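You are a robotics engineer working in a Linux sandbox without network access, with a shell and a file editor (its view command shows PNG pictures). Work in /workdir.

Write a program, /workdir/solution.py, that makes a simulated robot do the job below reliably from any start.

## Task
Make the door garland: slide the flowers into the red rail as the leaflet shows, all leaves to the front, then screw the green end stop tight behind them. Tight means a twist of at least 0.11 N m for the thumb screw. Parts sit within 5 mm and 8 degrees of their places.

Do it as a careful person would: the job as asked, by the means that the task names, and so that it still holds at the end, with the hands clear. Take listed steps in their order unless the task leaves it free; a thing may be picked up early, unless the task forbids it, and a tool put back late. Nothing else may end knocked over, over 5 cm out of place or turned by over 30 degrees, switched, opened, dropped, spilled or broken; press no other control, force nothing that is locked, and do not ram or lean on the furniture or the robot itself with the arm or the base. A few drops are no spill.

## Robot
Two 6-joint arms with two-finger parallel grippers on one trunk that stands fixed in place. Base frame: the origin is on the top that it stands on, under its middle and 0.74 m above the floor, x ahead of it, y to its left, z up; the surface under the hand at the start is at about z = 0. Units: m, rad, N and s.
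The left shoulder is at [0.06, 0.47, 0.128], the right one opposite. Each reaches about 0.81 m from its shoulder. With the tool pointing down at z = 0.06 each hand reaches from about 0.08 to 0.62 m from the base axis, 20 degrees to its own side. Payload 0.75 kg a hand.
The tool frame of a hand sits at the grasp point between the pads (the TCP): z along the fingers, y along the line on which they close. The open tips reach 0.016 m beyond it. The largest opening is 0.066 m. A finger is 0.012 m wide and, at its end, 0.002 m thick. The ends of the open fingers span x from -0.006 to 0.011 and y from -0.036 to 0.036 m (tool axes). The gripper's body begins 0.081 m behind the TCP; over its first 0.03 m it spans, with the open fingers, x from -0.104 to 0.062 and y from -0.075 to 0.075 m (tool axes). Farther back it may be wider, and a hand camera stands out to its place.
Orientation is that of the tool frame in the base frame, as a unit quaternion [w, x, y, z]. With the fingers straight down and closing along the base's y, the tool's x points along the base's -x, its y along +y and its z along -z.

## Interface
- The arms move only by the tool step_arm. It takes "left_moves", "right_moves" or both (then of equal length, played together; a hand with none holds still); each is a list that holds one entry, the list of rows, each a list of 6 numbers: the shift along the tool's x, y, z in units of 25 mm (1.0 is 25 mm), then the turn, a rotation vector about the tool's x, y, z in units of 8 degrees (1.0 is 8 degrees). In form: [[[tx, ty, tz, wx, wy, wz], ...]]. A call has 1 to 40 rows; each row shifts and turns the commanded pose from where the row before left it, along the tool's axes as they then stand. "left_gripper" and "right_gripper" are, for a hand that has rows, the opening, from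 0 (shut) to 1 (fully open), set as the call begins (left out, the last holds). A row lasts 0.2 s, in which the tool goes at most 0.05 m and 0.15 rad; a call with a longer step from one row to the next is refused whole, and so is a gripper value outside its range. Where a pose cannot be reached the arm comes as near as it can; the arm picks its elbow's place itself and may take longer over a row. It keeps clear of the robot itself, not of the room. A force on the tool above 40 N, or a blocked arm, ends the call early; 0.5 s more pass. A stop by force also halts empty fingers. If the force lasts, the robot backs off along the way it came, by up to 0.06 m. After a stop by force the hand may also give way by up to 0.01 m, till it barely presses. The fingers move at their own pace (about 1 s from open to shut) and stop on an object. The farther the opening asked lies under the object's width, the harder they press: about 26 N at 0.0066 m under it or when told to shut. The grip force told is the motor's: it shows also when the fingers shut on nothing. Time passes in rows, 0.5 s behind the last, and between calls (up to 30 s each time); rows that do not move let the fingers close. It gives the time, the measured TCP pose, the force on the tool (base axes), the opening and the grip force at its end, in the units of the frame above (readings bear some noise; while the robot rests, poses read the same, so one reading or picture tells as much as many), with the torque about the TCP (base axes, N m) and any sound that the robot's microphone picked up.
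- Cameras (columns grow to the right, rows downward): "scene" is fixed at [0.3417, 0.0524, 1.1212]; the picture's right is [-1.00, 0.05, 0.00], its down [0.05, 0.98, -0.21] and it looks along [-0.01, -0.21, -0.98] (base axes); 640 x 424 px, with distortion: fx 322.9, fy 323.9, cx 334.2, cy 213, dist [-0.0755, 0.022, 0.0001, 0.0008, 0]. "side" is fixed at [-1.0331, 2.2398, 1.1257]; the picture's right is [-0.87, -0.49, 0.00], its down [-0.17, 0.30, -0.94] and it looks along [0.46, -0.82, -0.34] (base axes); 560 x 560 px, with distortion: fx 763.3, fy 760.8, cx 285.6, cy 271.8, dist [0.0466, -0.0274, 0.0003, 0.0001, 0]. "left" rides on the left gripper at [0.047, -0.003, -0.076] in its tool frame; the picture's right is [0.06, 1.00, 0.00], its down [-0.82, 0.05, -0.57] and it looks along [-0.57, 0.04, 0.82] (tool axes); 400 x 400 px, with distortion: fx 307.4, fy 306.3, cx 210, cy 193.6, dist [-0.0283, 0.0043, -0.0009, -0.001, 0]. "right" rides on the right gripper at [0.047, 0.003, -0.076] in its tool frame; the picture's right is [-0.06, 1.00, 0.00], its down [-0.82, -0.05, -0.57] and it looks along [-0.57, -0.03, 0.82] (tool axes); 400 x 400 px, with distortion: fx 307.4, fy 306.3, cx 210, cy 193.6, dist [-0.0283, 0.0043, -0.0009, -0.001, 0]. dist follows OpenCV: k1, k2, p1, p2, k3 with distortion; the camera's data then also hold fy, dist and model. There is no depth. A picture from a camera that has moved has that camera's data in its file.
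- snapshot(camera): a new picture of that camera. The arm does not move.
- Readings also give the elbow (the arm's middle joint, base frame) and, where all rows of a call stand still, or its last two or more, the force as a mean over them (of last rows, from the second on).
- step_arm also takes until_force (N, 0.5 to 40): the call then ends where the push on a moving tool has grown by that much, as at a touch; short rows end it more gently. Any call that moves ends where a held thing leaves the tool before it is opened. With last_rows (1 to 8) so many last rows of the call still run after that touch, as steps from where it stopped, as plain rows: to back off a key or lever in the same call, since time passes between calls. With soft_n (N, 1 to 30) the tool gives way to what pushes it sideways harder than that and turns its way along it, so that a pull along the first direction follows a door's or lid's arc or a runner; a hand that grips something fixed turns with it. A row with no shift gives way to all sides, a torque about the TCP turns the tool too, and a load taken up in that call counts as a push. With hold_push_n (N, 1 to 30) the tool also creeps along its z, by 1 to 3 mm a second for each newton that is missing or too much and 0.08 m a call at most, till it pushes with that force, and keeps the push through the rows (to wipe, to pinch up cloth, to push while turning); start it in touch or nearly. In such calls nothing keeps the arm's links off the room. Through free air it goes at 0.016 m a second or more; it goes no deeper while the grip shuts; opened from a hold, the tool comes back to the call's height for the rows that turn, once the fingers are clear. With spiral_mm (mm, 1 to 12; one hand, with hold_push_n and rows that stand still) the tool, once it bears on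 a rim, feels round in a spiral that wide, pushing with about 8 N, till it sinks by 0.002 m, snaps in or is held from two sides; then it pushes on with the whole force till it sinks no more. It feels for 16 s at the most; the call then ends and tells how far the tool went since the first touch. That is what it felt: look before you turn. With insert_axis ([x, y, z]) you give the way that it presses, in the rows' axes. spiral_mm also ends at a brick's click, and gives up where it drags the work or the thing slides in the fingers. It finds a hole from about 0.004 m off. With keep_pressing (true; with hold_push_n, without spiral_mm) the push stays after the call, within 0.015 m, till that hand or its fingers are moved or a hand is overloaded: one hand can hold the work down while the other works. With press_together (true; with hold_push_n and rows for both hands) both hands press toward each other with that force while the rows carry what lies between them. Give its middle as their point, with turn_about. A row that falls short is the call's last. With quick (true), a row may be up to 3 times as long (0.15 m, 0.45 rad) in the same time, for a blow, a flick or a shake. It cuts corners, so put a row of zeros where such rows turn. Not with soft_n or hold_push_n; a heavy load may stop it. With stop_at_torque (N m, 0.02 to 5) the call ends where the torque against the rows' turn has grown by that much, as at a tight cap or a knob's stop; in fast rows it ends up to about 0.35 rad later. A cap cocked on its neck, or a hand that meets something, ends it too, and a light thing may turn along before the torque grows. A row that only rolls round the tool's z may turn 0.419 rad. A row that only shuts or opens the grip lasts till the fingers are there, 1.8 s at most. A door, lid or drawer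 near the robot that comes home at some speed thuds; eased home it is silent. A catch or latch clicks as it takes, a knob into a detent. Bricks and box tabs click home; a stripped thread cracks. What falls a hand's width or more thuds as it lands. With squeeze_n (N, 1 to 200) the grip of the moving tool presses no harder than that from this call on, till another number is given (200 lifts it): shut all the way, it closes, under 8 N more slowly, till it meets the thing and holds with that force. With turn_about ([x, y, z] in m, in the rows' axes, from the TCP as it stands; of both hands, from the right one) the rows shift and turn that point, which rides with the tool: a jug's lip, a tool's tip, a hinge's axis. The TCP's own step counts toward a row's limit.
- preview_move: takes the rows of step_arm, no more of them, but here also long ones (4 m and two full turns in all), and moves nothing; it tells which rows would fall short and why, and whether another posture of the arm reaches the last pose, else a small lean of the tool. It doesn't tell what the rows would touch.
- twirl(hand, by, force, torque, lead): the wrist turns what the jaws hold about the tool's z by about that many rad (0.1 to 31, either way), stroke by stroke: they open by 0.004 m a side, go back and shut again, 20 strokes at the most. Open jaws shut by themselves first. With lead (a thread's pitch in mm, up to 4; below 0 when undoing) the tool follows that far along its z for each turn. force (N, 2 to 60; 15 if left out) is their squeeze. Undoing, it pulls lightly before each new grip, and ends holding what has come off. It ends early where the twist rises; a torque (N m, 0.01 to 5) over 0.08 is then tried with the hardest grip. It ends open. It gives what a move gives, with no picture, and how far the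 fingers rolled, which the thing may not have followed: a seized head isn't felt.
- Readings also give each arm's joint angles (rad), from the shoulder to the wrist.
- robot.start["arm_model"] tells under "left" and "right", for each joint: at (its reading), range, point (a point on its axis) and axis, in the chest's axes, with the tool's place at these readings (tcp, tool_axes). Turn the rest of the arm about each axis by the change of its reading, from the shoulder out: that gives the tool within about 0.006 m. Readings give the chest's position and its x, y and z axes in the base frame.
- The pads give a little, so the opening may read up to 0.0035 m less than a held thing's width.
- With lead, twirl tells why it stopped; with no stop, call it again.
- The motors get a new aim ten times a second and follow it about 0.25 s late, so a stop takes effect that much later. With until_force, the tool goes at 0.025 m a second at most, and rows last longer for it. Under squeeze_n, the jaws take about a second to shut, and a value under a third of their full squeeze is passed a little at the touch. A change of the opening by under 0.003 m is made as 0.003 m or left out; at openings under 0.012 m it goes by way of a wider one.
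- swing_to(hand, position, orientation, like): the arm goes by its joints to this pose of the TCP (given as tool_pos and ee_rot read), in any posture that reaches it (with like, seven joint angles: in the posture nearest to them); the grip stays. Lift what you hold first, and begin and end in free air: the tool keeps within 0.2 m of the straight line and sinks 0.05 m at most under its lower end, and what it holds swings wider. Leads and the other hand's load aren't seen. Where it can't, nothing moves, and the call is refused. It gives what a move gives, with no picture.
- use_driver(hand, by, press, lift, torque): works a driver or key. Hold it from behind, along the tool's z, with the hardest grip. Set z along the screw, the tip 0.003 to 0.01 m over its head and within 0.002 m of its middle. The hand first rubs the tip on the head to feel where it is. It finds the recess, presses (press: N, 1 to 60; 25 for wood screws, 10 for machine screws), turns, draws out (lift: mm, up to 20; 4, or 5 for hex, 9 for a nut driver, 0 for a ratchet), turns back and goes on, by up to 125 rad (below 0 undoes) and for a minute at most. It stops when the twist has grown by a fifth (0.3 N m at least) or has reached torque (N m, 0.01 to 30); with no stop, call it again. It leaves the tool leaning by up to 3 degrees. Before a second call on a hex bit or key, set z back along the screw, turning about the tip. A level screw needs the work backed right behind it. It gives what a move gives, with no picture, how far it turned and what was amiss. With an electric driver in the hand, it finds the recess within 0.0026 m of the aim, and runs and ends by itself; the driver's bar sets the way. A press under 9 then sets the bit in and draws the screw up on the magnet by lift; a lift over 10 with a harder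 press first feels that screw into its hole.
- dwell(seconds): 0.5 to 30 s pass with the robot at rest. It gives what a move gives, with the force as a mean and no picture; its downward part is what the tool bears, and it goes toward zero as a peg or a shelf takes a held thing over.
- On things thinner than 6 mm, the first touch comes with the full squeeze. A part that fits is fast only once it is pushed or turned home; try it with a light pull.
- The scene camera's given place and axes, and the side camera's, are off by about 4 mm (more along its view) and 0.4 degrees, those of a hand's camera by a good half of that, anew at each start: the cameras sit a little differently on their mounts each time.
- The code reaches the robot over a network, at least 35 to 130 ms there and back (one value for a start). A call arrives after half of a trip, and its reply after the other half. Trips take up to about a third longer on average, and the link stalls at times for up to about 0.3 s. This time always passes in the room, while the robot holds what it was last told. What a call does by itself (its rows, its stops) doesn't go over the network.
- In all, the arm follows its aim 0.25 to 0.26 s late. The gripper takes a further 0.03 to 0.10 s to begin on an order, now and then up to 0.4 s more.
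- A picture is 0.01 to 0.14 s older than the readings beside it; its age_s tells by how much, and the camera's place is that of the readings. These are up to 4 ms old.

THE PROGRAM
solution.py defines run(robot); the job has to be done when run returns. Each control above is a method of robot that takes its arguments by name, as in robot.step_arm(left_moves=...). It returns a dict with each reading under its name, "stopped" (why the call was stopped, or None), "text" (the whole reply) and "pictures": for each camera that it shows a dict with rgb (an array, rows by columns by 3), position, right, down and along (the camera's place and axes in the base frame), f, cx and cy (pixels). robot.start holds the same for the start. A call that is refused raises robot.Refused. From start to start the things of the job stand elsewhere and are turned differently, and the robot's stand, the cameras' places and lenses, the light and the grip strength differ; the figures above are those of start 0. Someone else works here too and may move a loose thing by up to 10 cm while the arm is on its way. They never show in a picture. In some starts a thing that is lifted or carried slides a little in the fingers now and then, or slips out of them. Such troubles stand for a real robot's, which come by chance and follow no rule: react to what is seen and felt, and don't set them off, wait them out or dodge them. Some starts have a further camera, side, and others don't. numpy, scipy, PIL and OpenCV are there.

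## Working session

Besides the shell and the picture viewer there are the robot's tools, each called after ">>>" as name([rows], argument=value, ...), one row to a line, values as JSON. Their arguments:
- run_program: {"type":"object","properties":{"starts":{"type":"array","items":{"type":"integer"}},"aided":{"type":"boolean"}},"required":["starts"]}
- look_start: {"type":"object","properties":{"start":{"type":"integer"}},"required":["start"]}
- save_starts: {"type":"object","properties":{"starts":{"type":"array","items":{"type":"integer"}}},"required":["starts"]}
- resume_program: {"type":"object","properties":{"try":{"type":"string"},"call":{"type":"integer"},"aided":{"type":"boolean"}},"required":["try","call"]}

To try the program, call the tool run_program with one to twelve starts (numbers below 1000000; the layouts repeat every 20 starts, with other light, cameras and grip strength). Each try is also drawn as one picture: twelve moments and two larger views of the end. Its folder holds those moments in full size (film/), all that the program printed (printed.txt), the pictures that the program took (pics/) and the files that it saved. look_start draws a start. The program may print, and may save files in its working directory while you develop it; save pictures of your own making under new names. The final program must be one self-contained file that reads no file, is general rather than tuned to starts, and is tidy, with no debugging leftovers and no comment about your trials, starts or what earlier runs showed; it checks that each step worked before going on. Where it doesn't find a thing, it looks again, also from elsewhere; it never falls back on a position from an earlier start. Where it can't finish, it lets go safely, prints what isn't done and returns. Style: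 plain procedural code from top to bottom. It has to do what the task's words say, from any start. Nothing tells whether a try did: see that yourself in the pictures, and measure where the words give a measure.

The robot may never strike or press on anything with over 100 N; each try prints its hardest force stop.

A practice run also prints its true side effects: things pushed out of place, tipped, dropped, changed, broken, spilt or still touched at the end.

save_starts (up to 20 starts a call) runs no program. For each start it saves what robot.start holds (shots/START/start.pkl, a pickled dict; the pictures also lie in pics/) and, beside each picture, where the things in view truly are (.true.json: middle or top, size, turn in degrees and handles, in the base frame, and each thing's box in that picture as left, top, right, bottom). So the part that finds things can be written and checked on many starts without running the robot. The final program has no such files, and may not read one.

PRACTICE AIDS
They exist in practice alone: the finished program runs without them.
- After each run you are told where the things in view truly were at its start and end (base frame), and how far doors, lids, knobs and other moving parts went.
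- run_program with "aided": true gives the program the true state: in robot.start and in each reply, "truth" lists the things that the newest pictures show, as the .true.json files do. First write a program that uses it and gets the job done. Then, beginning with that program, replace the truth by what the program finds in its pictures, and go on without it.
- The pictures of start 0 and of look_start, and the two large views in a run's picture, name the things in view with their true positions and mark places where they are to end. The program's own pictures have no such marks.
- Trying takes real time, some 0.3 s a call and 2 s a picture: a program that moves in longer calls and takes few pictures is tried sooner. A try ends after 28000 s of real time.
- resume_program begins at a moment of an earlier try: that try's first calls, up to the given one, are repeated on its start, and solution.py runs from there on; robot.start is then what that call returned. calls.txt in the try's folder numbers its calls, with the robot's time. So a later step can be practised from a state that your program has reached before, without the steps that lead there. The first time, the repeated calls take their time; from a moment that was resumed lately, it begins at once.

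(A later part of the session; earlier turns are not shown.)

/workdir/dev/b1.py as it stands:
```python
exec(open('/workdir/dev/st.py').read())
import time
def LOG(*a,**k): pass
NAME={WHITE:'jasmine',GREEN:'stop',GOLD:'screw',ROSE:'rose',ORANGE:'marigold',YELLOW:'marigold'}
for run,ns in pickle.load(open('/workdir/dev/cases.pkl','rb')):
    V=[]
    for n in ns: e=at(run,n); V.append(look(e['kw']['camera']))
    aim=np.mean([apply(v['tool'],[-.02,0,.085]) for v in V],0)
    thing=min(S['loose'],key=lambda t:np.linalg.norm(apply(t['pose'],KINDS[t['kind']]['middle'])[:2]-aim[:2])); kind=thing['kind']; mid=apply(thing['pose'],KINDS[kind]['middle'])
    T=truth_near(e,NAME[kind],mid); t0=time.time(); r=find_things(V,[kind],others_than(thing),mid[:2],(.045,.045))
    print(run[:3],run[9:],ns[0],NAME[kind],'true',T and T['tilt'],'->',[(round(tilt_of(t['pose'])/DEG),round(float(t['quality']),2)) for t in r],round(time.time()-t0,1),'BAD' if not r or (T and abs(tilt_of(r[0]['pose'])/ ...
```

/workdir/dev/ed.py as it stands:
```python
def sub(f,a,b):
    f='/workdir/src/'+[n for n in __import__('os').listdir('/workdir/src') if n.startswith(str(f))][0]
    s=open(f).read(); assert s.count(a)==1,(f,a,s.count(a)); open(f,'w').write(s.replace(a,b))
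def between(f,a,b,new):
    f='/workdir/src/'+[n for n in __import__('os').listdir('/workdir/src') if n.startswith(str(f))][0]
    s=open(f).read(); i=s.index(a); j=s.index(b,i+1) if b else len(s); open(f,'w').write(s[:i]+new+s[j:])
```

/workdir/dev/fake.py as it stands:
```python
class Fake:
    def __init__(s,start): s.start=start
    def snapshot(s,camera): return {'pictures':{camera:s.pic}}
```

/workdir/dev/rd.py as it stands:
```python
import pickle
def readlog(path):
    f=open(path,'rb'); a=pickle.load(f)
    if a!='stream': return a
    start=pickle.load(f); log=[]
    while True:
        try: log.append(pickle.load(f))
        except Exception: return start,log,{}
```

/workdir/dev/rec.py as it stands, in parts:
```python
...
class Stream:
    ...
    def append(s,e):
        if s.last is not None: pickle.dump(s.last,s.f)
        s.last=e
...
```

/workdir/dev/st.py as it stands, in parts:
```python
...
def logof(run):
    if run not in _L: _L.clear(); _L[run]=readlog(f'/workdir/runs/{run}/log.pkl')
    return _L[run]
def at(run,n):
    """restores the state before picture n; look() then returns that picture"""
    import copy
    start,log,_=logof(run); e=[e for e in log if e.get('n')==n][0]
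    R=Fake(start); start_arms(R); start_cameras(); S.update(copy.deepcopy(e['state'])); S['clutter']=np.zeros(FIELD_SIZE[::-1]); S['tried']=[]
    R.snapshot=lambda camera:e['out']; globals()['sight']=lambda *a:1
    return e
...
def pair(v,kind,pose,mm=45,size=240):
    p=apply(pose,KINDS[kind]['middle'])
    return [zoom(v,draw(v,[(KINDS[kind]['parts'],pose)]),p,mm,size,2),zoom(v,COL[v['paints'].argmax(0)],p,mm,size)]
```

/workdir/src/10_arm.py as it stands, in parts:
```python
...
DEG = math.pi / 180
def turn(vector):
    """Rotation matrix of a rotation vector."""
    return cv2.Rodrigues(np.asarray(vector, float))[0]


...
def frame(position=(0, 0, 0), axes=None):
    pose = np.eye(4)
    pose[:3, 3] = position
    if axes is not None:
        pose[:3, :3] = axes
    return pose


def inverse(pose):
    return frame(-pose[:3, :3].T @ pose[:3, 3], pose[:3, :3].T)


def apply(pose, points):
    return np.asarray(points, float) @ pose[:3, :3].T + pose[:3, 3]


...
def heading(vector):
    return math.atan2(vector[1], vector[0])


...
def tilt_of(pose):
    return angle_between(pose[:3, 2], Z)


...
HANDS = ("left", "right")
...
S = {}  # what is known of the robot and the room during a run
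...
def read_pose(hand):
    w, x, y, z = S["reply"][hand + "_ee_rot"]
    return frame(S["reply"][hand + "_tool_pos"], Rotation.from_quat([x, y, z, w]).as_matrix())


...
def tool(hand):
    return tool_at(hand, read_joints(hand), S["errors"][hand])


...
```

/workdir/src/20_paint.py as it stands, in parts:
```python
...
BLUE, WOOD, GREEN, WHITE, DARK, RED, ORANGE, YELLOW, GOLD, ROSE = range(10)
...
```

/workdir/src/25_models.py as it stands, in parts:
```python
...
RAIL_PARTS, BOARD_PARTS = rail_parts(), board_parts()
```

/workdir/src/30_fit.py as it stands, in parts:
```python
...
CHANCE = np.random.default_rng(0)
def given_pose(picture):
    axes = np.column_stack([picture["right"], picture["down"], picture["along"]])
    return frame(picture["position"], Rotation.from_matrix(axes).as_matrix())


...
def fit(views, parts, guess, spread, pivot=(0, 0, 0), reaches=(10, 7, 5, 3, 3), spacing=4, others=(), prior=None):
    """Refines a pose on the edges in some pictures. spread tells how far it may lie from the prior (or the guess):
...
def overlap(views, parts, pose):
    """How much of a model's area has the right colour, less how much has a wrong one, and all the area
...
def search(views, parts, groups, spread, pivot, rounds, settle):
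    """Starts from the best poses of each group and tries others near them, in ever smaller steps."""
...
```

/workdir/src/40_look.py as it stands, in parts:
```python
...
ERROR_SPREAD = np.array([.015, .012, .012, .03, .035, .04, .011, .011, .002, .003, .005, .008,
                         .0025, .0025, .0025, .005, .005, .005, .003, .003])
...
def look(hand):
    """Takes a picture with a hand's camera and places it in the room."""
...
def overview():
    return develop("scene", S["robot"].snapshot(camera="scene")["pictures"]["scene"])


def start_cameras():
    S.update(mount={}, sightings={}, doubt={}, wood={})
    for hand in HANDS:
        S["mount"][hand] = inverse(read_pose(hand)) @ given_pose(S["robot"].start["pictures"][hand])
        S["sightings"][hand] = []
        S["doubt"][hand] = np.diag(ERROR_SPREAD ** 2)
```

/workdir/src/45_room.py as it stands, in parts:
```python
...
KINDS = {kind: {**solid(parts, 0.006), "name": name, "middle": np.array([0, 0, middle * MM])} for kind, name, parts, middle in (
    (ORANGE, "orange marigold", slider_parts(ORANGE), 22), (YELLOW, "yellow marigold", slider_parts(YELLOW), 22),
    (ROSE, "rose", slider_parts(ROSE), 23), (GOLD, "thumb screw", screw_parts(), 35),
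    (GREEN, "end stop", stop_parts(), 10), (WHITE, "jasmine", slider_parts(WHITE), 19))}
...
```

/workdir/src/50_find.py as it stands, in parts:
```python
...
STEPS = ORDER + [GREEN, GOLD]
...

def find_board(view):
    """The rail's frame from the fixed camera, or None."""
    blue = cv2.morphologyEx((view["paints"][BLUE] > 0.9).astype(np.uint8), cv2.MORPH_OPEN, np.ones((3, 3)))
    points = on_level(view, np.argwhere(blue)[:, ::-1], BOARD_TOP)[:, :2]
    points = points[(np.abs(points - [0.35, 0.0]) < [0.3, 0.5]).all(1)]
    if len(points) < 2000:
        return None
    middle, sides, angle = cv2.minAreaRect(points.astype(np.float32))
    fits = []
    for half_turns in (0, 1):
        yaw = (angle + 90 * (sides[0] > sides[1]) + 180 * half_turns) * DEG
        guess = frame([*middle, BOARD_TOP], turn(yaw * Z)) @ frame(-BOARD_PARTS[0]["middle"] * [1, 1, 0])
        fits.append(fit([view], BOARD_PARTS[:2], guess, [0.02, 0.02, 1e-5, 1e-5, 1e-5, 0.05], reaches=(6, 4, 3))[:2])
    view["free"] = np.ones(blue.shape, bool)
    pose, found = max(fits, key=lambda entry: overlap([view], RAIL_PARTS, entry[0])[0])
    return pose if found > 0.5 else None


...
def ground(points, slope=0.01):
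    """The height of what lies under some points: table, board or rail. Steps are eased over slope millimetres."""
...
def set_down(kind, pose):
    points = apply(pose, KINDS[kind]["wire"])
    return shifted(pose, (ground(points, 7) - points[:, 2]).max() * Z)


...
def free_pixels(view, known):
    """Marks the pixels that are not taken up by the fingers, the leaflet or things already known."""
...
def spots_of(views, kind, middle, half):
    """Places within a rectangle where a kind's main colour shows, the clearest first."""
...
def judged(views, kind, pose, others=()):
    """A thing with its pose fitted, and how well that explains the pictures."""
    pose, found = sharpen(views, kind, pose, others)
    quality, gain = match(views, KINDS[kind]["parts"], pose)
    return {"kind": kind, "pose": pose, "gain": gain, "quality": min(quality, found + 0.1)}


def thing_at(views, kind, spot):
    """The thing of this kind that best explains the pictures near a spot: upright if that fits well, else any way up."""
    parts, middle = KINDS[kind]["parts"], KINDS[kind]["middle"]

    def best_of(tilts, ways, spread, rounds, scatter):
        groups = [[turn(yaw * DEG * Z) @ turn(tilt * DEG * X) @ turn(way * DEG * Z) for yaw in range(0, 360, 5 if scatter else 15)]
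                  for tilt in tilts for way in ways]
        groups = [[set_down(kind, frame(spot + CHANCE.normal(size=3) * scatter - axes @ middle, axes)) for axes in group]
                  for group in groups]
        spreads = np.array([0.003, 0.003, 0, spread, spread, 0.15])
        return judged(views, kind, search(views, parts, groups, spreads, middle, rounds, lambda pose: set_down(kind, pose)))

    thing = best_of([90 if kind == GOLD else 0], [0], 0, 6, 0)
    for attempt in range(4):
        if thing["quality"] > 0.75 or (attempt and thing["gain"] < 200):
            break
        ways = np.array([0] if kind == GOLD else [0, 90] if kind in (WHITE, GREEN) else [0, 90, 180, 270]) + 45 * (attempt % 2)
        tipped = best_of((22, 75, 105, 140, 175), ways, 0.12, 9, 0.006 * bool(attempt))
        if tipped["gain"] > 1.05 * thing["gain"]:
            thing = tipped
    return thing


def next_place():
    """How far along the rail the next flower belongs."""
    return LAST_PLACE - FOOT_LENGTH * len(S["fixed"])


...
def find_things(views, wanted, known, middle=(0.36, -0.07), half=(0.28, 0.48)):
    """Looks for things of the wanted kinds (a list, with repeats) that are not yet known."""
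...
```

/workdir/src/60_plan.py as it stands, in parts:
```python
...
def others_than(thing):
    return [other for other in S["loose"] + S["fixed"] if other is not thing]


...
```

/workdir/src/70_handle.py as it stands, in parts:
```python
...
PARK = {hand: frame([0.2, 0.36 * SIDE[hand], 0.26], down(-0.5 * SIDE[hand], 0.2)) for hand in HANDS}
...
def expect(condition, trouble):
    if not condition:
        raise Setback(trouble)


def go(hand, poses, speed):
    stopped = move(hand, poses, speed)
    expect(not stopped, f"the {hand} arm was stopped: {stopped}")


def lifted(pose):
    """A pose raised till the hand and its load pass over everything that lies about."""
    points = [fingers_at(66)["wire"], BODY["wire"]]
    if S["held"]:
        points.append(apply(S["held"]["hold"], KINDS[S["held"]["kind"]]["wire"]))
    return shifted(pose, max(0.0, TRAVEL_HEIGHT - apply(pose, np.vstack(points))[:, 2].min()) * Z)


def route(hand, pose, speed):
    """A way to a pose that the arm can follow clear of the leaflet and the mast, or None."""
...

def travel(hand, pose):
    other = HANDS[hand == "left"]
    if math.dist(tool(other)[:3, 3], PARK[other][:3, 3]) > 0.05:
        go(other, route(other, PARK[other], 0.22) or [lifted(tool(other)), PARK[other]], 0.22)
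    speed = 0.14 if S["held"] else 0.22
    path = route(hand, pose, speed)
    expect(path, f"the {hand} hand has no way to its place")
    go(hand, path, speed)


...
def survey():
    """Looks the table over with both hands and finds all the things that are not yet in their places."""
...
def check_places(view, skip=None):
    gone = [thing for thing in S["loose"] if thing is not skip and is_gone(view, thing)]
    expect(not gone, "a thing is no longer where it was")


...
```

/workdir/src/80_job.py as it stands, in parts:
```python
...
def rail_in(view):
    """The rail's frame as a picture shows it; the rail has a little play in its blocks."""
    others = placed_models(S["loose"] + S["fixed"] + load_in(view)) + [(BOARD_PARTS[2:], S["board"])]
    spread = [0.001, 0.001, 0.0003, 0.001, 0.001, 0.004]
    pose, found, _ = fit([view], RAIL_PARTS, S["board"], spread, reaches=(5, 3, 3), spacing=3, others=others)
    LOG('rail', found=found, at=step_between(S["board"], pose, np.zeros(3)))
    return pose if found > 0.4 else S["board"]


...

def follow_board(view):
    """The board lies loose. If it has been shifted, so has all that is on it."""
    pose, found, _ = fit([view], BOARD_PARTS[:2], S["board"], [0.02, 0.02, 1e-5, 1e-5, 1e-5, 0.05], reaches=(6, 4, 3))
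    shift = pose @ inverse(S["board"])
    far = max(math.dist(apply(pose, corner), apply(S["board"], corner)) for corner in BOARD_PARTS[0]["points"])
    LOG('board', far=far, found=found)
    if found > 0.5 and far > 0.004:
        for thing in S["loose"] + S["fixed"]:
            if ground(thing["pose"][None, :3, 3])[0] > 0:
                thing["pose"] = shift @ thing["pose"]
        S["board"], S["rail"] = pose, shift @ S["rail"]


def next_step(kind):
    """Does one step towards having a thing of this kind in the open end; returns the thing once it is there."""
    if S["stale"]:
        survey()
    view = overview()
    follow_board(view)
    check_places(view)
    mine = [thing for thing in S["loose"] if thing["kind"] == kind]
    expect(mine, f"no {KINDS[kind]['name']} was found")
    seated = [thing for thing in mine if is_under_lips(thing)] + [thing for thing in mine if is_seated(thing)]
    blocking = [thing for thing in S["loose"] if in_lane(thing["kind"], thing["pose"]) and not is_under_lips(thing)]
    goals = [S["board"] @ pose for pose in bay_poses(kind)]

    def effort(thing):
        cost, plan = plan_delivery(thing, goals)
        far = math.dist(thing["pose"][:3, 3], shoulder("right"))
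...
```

View /workdir/v/m.png

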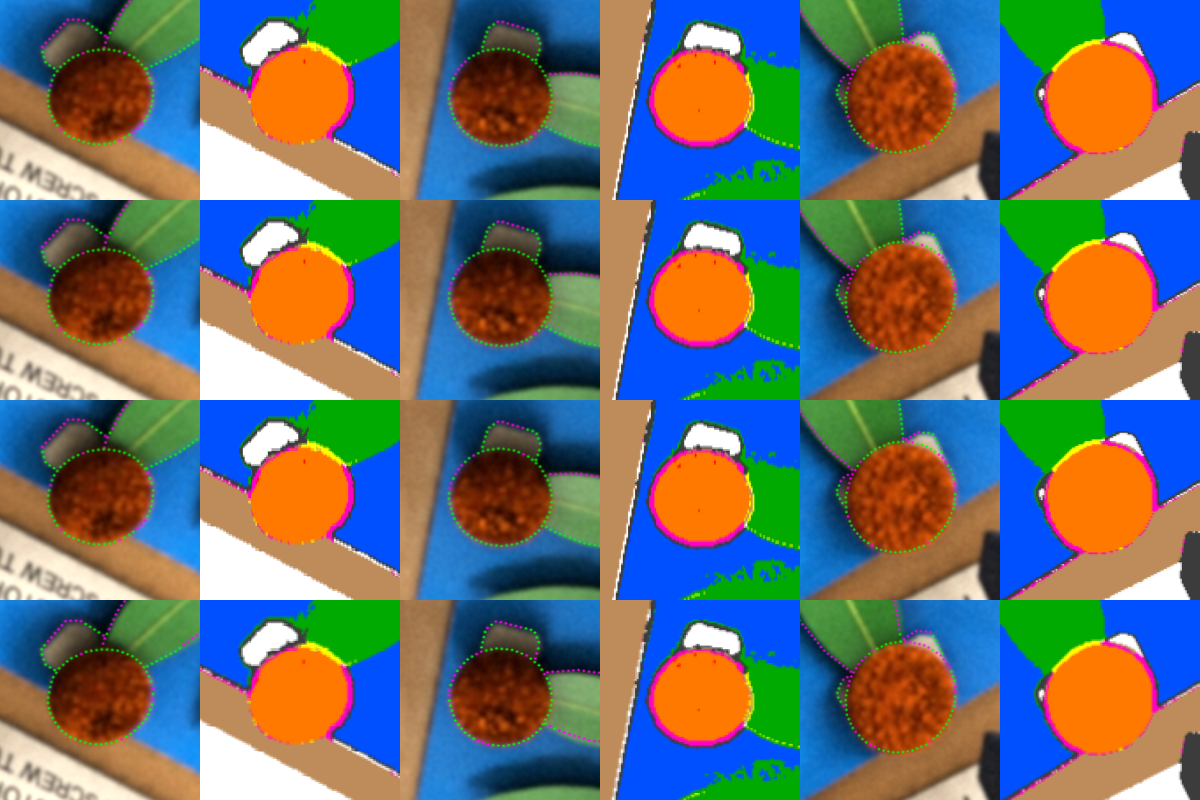

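```bash
cd /workdir && cat > /tmp/j.py <<'EOF'
exec(open('/workdir/dev/st.py').read())
import time
def LOG(*a,**k): pass
V=[]
for n in (444,446,448): e=at('016_start12',n); V.append(look(e['kw']['camera']))
kind=WHITE; thing=[t for t in S['loose'] if t['kind']==kind][-1]; mid=apply(thing['pose'],KINDS[kind]['middle'])
for v in V: free_pixels(v,others_than(thing))
print(spots_of(V,kind,mid[:2],(.045,.045)))
print([t for t in e['out']['truth'] if 'jasm' in t['name'] and t['tilt']>50])
parts,middle=KINDS[kind]['parts'],KINDS[kind]['middle']
res=[]
for i in range(6000):
    ax=turn(CHANCE.uniform(0,6.3)*Z)@turn(104*DEG*X)@turn(CHANCE.normal()*.2*Z)
    p=set_down(kind,frame(np.array([.163,.007,.02])+CHANCE.normal(size=3)*.005-ax@middle,ax)); res.append((overlap(V,parts,p)[0],i,p))
res.sort(reverse=True)
for g,i,p in res[:5]: print(round(g),apply(p,middle),heading(p[:3,2])/DEG)
t=judged(V,kind,search(V,parts,[[res[0][2]]],np.array([.003,.003,0,.12,.12,.15]),middle,9,lambda p:set_down(kind,p))); print(t['quality'],t['gain'],apply(t['pose'],middle),tilt_of(t['pose'])/DEG)
cv2.imwrite('/workdir/v/m.png',np.hstack([i for v in V for i in pair(v,kind,t['pose'],35,200)]))
EOF
python /tmp/j.py
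```

```text
[array([0.162, 0.022, 0.016])]
[{'name': 'jasmine slider', 'centre': [0.161, 0.004, 0.016], 'size': [0.038, 0.029, 0.032], 'yaw': 86.0, 'tilt': 104, 'foot_top_z': [-0.009, 0.041]}]
2095 [0.172 0.011 0.015] -50.12757944976656
1839 [0.172 0.012 0.015] -57.46615620996044
1824 [0.173 0.012 0.015] -55.33427843315262
1598 [0.171 0.01  0.016] -43.443136593929964
1558 [0.171 0.009 0.015] -53.85675871195839
0.8406443794070073 2231.4910861104154 [0.173 0.012 0.016] 104.30131091403662
```

View /workdir/v/m.png

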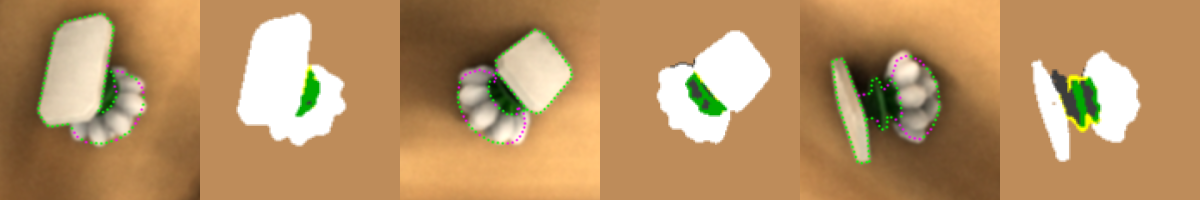

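```bash
cd /workdir && cat > /tmp/e.py <<'EOF'
exec(open('dev/ed.py').read())
between(50,'def thing_at(','def next_place(','''def thing_at(views, kind, spot):
    """The thing of this kind that best explains the pictures near a spot: upright if that fits well, else any way up."""
    parts, middle = KINDS[kind]["parts"], KINDS[kind]["middle"]

    def best_of(centre, tilts, ways, spread, rounds):
        groups = [[turn(yaw * DEG * Z) @ turn(tilt * DEG * X) @ turn(way * DEG * Z) for yaw in range(0, 360, 12)]
                  for tilt in tilts for way in ways]
        groups = [[set_down(kind, frame(centre - axes @ middle, axes)) for axes in group] for group in groups]
        spreads = np.array([0.003, 0.003, 0, spread, spread, 0.15])
        return judged(views, kind, search(views, parts, groups, spreads, middle, rounds, lambda pose: set_down(kind, pose)))

    thing = best_of(spot, [90 if kind == GOLD else 0], [0], 0, 6)
    for attempt in range(6):
        if thing["quality"] > 0.75 or (attempt and thing["gain"] < 200):
            break
        centre = apply(thing["pose"], middle) + 0.002 * (attempt - 1) ** 0.5 * CHANCE.normal(size=3) if attempt else spot
        ways = np.array([0] if kind == GOLD else [0, 90] if kind in (WHITE, GREEN) else [0, 90, 180, 270])
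        tipped = best_of(centre, (22, 75, 105, 140, 175), ways + 30 * (attempt // 2), 0.12, 9)
        if tipped["gain"] > 1.05 * thing["gain"]:
            thing = tipped
    return thing


''')
sub(50,'"quality": min(quality, found + 0.1)}','"quality": min(quality, found + 0.1 + max(0.0, quality - 0.75))}')
EOF
python /tmp/e.py; python dev/b1.py | grep -v '0.[78]' ; time python dev/b2.py 40
```

```text
013 39 421 marigold true 16 -> [(16, 0.92)] 0.2 
014 1 511 marigold true 137 -> [(136, 0.93)] 1.2 
014 1 521 marigold true 137 -> [(136, 0.92)] 1.3 
014 1 530 marigold true 137 -> [(136, 0.91)] 1.3 
014 1 565 marigold true 0 -> [(0, 0.94)] 0.2 
014 5 145 marigold true 21 -> [(21, 0.92)] 0.2 
016 12 499 jasmine true 0 -> [(0, 0.9)] 0.2 
016 13 55 marigold true 0 -> [(0, 0.67)] 7.0 
jasmine 58 rests bad 5 / 40 0.9s [(122, (120, 0.87)), (122, (122, 0.85)), (143, (142, 0.76)), (106, (106, 0.79)), (163, (31, 0.49))]
orange marigold 43 rests bad 0 / 40 1.2s []
real	1m31.841s
user	1m45.062s
sys	0m0.176s
```

```bash
cd /workdir && cat > /tmp/e.py <<'EOF'
exec(open('dev/ed.py').read())
sub(50,'if thing["quality"] > 0.75 or (attempt','if thing["quality"] > (0.75 if attempt < 2 else 0.65) or (attempt')
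EOF
python /tmp/e.py; cat dev/f2.py; python dev/b1.py | grep -c BAD
```

```text
exec(open('/workdir/dev/data.py').read())
import time
ORDER=[ORANGE,WHITE,YELLOW,WHITE,ROSE,WHITE,YELLOW,WHITE,ORANGE]
rej=[]
def DEBUG(kind,spot,q,g,pose): rej.append((kind,round(q,2),int(g)))
for st in [int(a) for a in sys.argv[1:]] or STARTS:
    L,log=load(st); lf=true_of(S['robot'].start['truth'],'door garland leaflet')[0]; S['leaflet']=frame([*lf['centre'][:2],0],turn((lf['yaw']+90)*DEG*Z))
    E=[e for e in L if e['tag']=='survey']; V=[placed(e) for e in E]; TT=[t for e in E for t in e['truth'] if 'slider' in t['name'] or 'stop' in t['name'] or 'screw' in t['name']]
    rej.clear(); t0=time.time(); things=find_things(V,ORDER+[GREEN,GOLD],[]); t0=time.time()-t0
    out=[]
    for th in things:
        k=th['kind']; c=apply(th['pose'],{GOLD:[0,0,.0245],GREEN:[0,0,.0075],WHITE:[0,0,.016]}.get(k,[-.0335,0,.017]))
        t=min(TT,key=lambda t:np.linalg.norm(c-t['centre'])); tilt=angle_between(th['pose'][:3,2],Z)/DEG
        dy=(heading(th['pose'][:3,0])/DEG-90-t['yaw']+90)%180-90
        out.append(f"{k}:{np.linalg.norm(c-t['centre'])*1000:.1f}/{tilt-t['tilt']:.0f}"+(f"/{dy:.0f}" if t['tilt']<3 and k!=GOLD else f"(t{t['tilt']})"))
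    print(st,f'{t0:.0f}s',len(things),*out); print('      ',*[f'{k}:{q},{g}' for k,q,g in rej if q<.75])
0
```

```bash
cd /workdir && cat > dev/b3.py <<'EOF'
# regression of the survey finder on recorded full runs
exec(open('/workdir/dev/st.py').read())
import time
def LOG(*a,**k): pass
for d in sorted(sum((glob.glob(f'/workdir/runs/{a}*') for a in sys.argv[1:]),[])):
    run=os.path.basename(d); start,log,_=logof(run); P=[e for e in log if e['call']=='snapshot']
    i=[k for k,e in enumerate(P) if e['kw']['camera']=='scene'][1]; E=[e for e in P[:i] if e['kw']['camera']!='scene']
    V=[]
    for e in E:
        at(run,e['n']); S['errors']=P[i]['state']['errors']; V.append(look(e['kw']['camera']))
    at(run,P[i]['n']); old=S['loose']; S['loose']=[]
    t0=time.time(); things=find_things(V,STEPS,[]); t0=time.time()-t0; out=[]
    TT=[t for e in E for t in e['out']['truth'] if 'slider' in t['name'] or 'stop' in t['name'] or 'screw' in t['name']]
    cs=[apply(th['pose'],{GOLD:[0,0,.0245],GREEN:[0,0,.0075],WHITE:[0,0,.016]}.get(th['kind'],[-.0335,0,.017])) for th in things]
    ts=[min(TT,key=lambda t:np.linalg.norm(c-t['centre'])) for c in cs]; off=np.median([c-t['centre'] for c,t in zip(cs,ts)],0)
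    for th,c,t in zip(things,cs,ts):
        dt=tilt_of(th['pose'])/DEG-t['tilt']; dd=np.linalg.norm(c-t['centre']-off)*1e3
        if abs(dt)>6 or dd>6 or th.get('quality',1)<.65: out.append(f"{th['kind']}:d{dd:.0f} t{t['tilt']}{dt:+.0f} q{th.get('quality',1):.2f}")
    print(run,f'{t0:.0f}s',len(things),np.round(off*1e3),out)
EOF
python dev/b3.py 013 014 016
```

```text
013_start26 2s 11 [-5.  4.  0.] []
013_start28 2s 11 [2. 7. 0.] []
013_start39 3s 11 [4. 2. 0.] []
014_start0 6s 11 [ 2. -8.  0.] ['8:d4 t90-8 q0.63']
014_start1 3s 11 [4. 1. 0.] []
014_start2 3s 11 [-17.   4.   0.] []
014_start3 3s 11 [ 5. 14.  0.] []
014_start4 2s 11 [3. 8. 0.] []
014_start5 3s 11 [-4. -0.  0.] ['7:d3 t21-13 q0.84']
016_start10 2s 11 [ 5. 15.  0.] []
016_start11 2s 11 [17. 15.  0.] []
016_start12 3s 11 [10. 11.  0.] []
016_start13 2s 11 [-11.   5.   0.] []
016_start2 3s 11 [-17.   4.   0.] []
016_start3 3s 11 [ 5. 14.  0.] []
016_start7 2s 11 [-9.  4.  0.] ['6:d2 t22-8 q0.92']
016_start9 2s 11 [5. 3. 0.] []
```

```bash
cd /workdir && cat > /tmp/e.py <<'EOF'
exec(open('dev/ed.py').read())
sub(80,'return pose if found > 0.4 else S["board"]','return pose if found > 0.4 else S["rail"]')
between(80,'def follow_board(','def next_step(','''def board_moved(pose):
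    return max(math.dist(apply(pose, corner), apply(S["board"], corner)) for corner in BOARD_PARTS[0]["points"])


def watch_board():
    """Takes an overview. The board lies loose; if it has been shifted, so has all that is on it."""
    view = overview()
    LOG('board', far=board_moved(fit_board(view, S["board"])[0]), found=fit_board(view, S["board"])[1])
    pose, found = fit_board(view, S["board"])
    if found > 0.5 and board_moved(pose) < 0.0035:
        return view
    for hand in HANDS:
        park(hand)
    view = overview()
    pose = find_board(view)
    expect(pose is not None, "the board is not to be seen")
    LOG('board2', far=board_moved(pose))
    if board_moved(pose) > 0.002:
        shift = pose @ inverse(S["board"])
        for thing in S["loose"] + S["fixed"]:
            if ground(thing["pose"][None, :3, 3])[0] > 0:
                thing["pose"] = shift @ thing["pose"]
        S["board"], S["rail"] = pose, shift @ S["rail"]
    return view


''')
sub(80,'''    if S["stale"]:
        survey()
    view = overview()
    follow_board(view)
    check_places(view)
''','''    view = watch_board()
    if S["stale"]:
        survey()
    else:
        check_places(view)
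''')
sub(50,'''def find_board(view):''','''def fit_board(view, guess):
    return fit([view], BOARD_PARTS[:2], guess, [0.02, 0.02, 1e-5, 1e-5, 1e-5, 0.05], reaches=(6, 4, 3))[:2]


def find_board(view):''')
sub(50,'''fits.append(fit([view], BOARD_PARTS[:2], guess, [0.02, 0.02, 1e-5, 1e-5, 1e-5, 0.05], reaches=(6, 4, 3))[:2])''','''fits.append(fit_board(view, guess))''')
sub(70,'''def travel(hand, pose):
    other = HANDS[hand == "left"]
    if math.dist(tool(other)[:3, 3], PARK[other][:3, 3]) > 0.05:
        go(other, route(other, PARK[other], 0.22) or [lifted(tool(other)), PARK[other]], 0.22)
''','''def park(hand):
    if math.dist(tool(hand)[:3, 3], PARK[hand][:3, 3]) > 0.05:
        go(hand, route(hand, PARK[hand], 0.22) or [lifted(tool(hand)), PARK[hand]], 0.22)


def travel(hand, pose):
    park(HANDS[hand == "left"])
''')
EOF
python /tmp/e.py
cat > /tmp/k.py <<'EOF'
exec(open('/workdir/dev/rd.py').read())
import glob,numpy as np,os
for d in sorted(glob.glob('/workdir/runs/016*')+glob.glob('/workdir/runs/014*')):
    _,log,_=readlog(d+'/log.pkl'); B=[(e['far'],e['found']) for e in log if e.get('tag')=='board']
    if B: B=np.array(B); print(os.path.basename(d),np.round(np.percentile(B[:,0],[50,90,100])*1e3,1),np.round(np.percentile(B[:,1],[0,10,50]),2))
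EOF
python /tmp/k.py
```

```text
014_start0 [0.7 0.8 1.3] [0.85 0.86 0.9 ]
014_start1 [0.4 0.5 0.5] [0.86 0.87 0.91]
014_start2 [1.1 1.1 1.2] [0.83 0.88 0.89]
014_start3 [1.5 1.6 1.7] [0.73 0.82 0.85]
014_start4 [0.4 0.5 0.6] [0.84 0.85 0.89]
014_start5 [0.4 0.9 2.1] [0.82 0.84 0.9 ]
016_start10 [0.2 0.3 0.5] [0.88 0.88 0.93]
016_start11 [0.8 1.7 2.9] [0.71 0.79 0.82]
016_start12 [0.6 3.3 5. ] [0.63 0.75 0.83]
016_start13 [0.4 0.4 1. ] [0.85 0.87 0.92]
016_start2 [0.5 0.6 2.3] [0.87 0.88 0.91]
016_start3 [0.8 0.9 1.2] [0.73 0.81 0.87]
016_start7 [0.2 0.4 0.7] [0.71 0.77 0.83]
016_start9 [0.3 0.4 0.7] [0.85 0.87 0.91]
```

```bash
cd /workdir && cat > /tmp/e.py <<'EOF'
exec(open('dev/ed.py').read())
between(80,'def watch_board(','def next_step(','''def watch_board():
    """Takes an overview. The board lies loose: if it has been shifted, the rail has gone with it,
    and the arms have to find their bearings anew."""
    view = overview()
    pose, found = fit_board(view, S["board"])
    LOG('board', far=board_moved(pose), found=found)
    if found > 0.5 and board_moved(pose) < 0.003:
        return view
    for hand in HANDS:
        park(hand)
    view = overview()
    pose = find_board(view)
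    expect(pose is not None, "the board is not to be seen")
    LOG('board2', far=board_moved(pose))
    if board_moved(pose) > 0.003:
        shift = pose @ inverse(S["board"])
        for thing in S["fixed"]:
            thing["pose"] = shift @ thing["pose"]
        S.update(board=pose, rail=shift @ S["rail"], stale=True)
        forget_sightings()
    return view


''')
between(40,'def start_cameras(',None,'''def forget_sightings():
    S.update(sightings={hand: [] for hand in HANDS}, doubt={hand: np.diag(ERROR_SPREAD ** 2) for hand in HANDS})


def start_cameras():
    pictures = S["robot"].start["pictures"]
    S.update(mount={hand: inverse(read_pose(hand)) @ given_pose(pictures[hand]) for hand in HANDS}, wood={})
    forget_sightings()


''')
sub(50,'reaches=(6, 4, 3))[:2]','reaches=(6, 4, 3, 3, 3))[:2]')
EOF
python /tmp/e.py
cat > /tmp/k.py <<'EOF'
exec(open('/workdir/dev/st.py').read())
for run in ['016_start12','014_start3','016_start11','016_start2']:
    start,log,_=logof(run); P=[e for e in log if e['call']=='snapshot' and e['kw']['camera']=='scene']; out=[]
    at(run,P[1]['n']); S['wood']={}; S['robot'].snapshot=lambda camera:P[0]['out']; B=find_board(overview())
    for e in P[1:]:
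        at(run,e['n']); S['board']=B; v=overview(); p,f=fit_board(v,B); q=find_board(v)
        out.append(f"{board_moved(p)*1e3:.1f}/{board_moved(q)*1e3:.1f}" if q is not None else 'none')
    print(run,*out)
EOF
python /tmp/k.py
```

```text
016_start12 0.2/0.2 0.3/0.2 4.9/5.0 0.6/0.6 0.7/0.7 0.6/0.6 0.7/0.7 0.8/0.8 0.4/0.6 2.4/2.4 0.5/0.5 0.5/0.5 2.2/2.3 0.6/0.6 0.4/0.5 0.7/0.7 0.6/0.5 0.5/0.4 4.9/4.8 0.6/0.6 0.7/0.7 0.6/0.6 0.7/0.7 0.6/0.6 0.6/0.6 3.5/3.6
014_start3 0.1/0.1 0.1/0.1 0.1/0.1 0.1/0.1 0.1/0.1 0.1/0.1 0.1/0.1 0.1/0.1 0.1/0.1 0.1/0.2 0.1/0.1 0.1/0.2 0.1/0.2 0.1/0.1 1.7/1.7 1.4/1.4 1.5/1.5 1.6/1.6 1.5/1.5 1.5/1.5 1.4/1.4 1.5/1.5 1.5/1.5 1.4/1.3 1.5/1.5 1.4/1.4 1.4/1.3 1.5/1.5 1.5/1.5 1.5/1.5 1.5/1.5 1.7/1.7 1.6/1.5 1.6/1.6 1.5/1.6 1.6/1.5 1.5/1.5 1.5/1.5 1.7/1.7 1.6/1.6
016_start11 0.5/0.5 1.6/1.6 0.4/0.4 0.3/0.4 0.3/0.3 0.3/0.4 0.4/0.3 0.5/0.5 0.4/0.4 0.6/0.5 2.8/2.8 0.7/0.7 0.7/0.6 0.8/0.8 0.6/0.7 0.7/0.8 1.9/2.0 0.7/0.7 0.7/0.7 2.7/2.7 0.7/0.7 0.7/0.7 0.9/0.8 0.6/0.7 0.8/0.9 0.6/0.7 0.9/0.8 1.4/1.4
016_start2 0.2/0.2 0.0/0.0 0.2/0.2 0.5/0.5 0.4/0.4 0.3/0.3 0.4/0.5 0.3/0.3 0.4/0.5 0.4/0.4 0.3/0.3 0.4/0.5 0.4/0.5 0.4/0.4 0.4/0.4 0.6/0.6 0.5/0.5 0.5/0.5 0.5/0.5 0.5/0.5 0.6/0.6 0.5/0.6 0.5/0.5 0.5/0.5 0.5/0.5 0.6/0.6 0.5/0.5 0.5/0.5 0.7/0.7 0.4/0.4 2.3/2.3
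```

```bash
cd /workdir && cat src/*.py dev/rec.py dev/t_full.py > solution.py && python -c "import ast;ast.parse(open('solution.py').read())" && cat dev/t_full.py | head -5
```

```text
_run=run
def run(robot):
    try: _run(Rec(robot))
    finally: SAVE()
```

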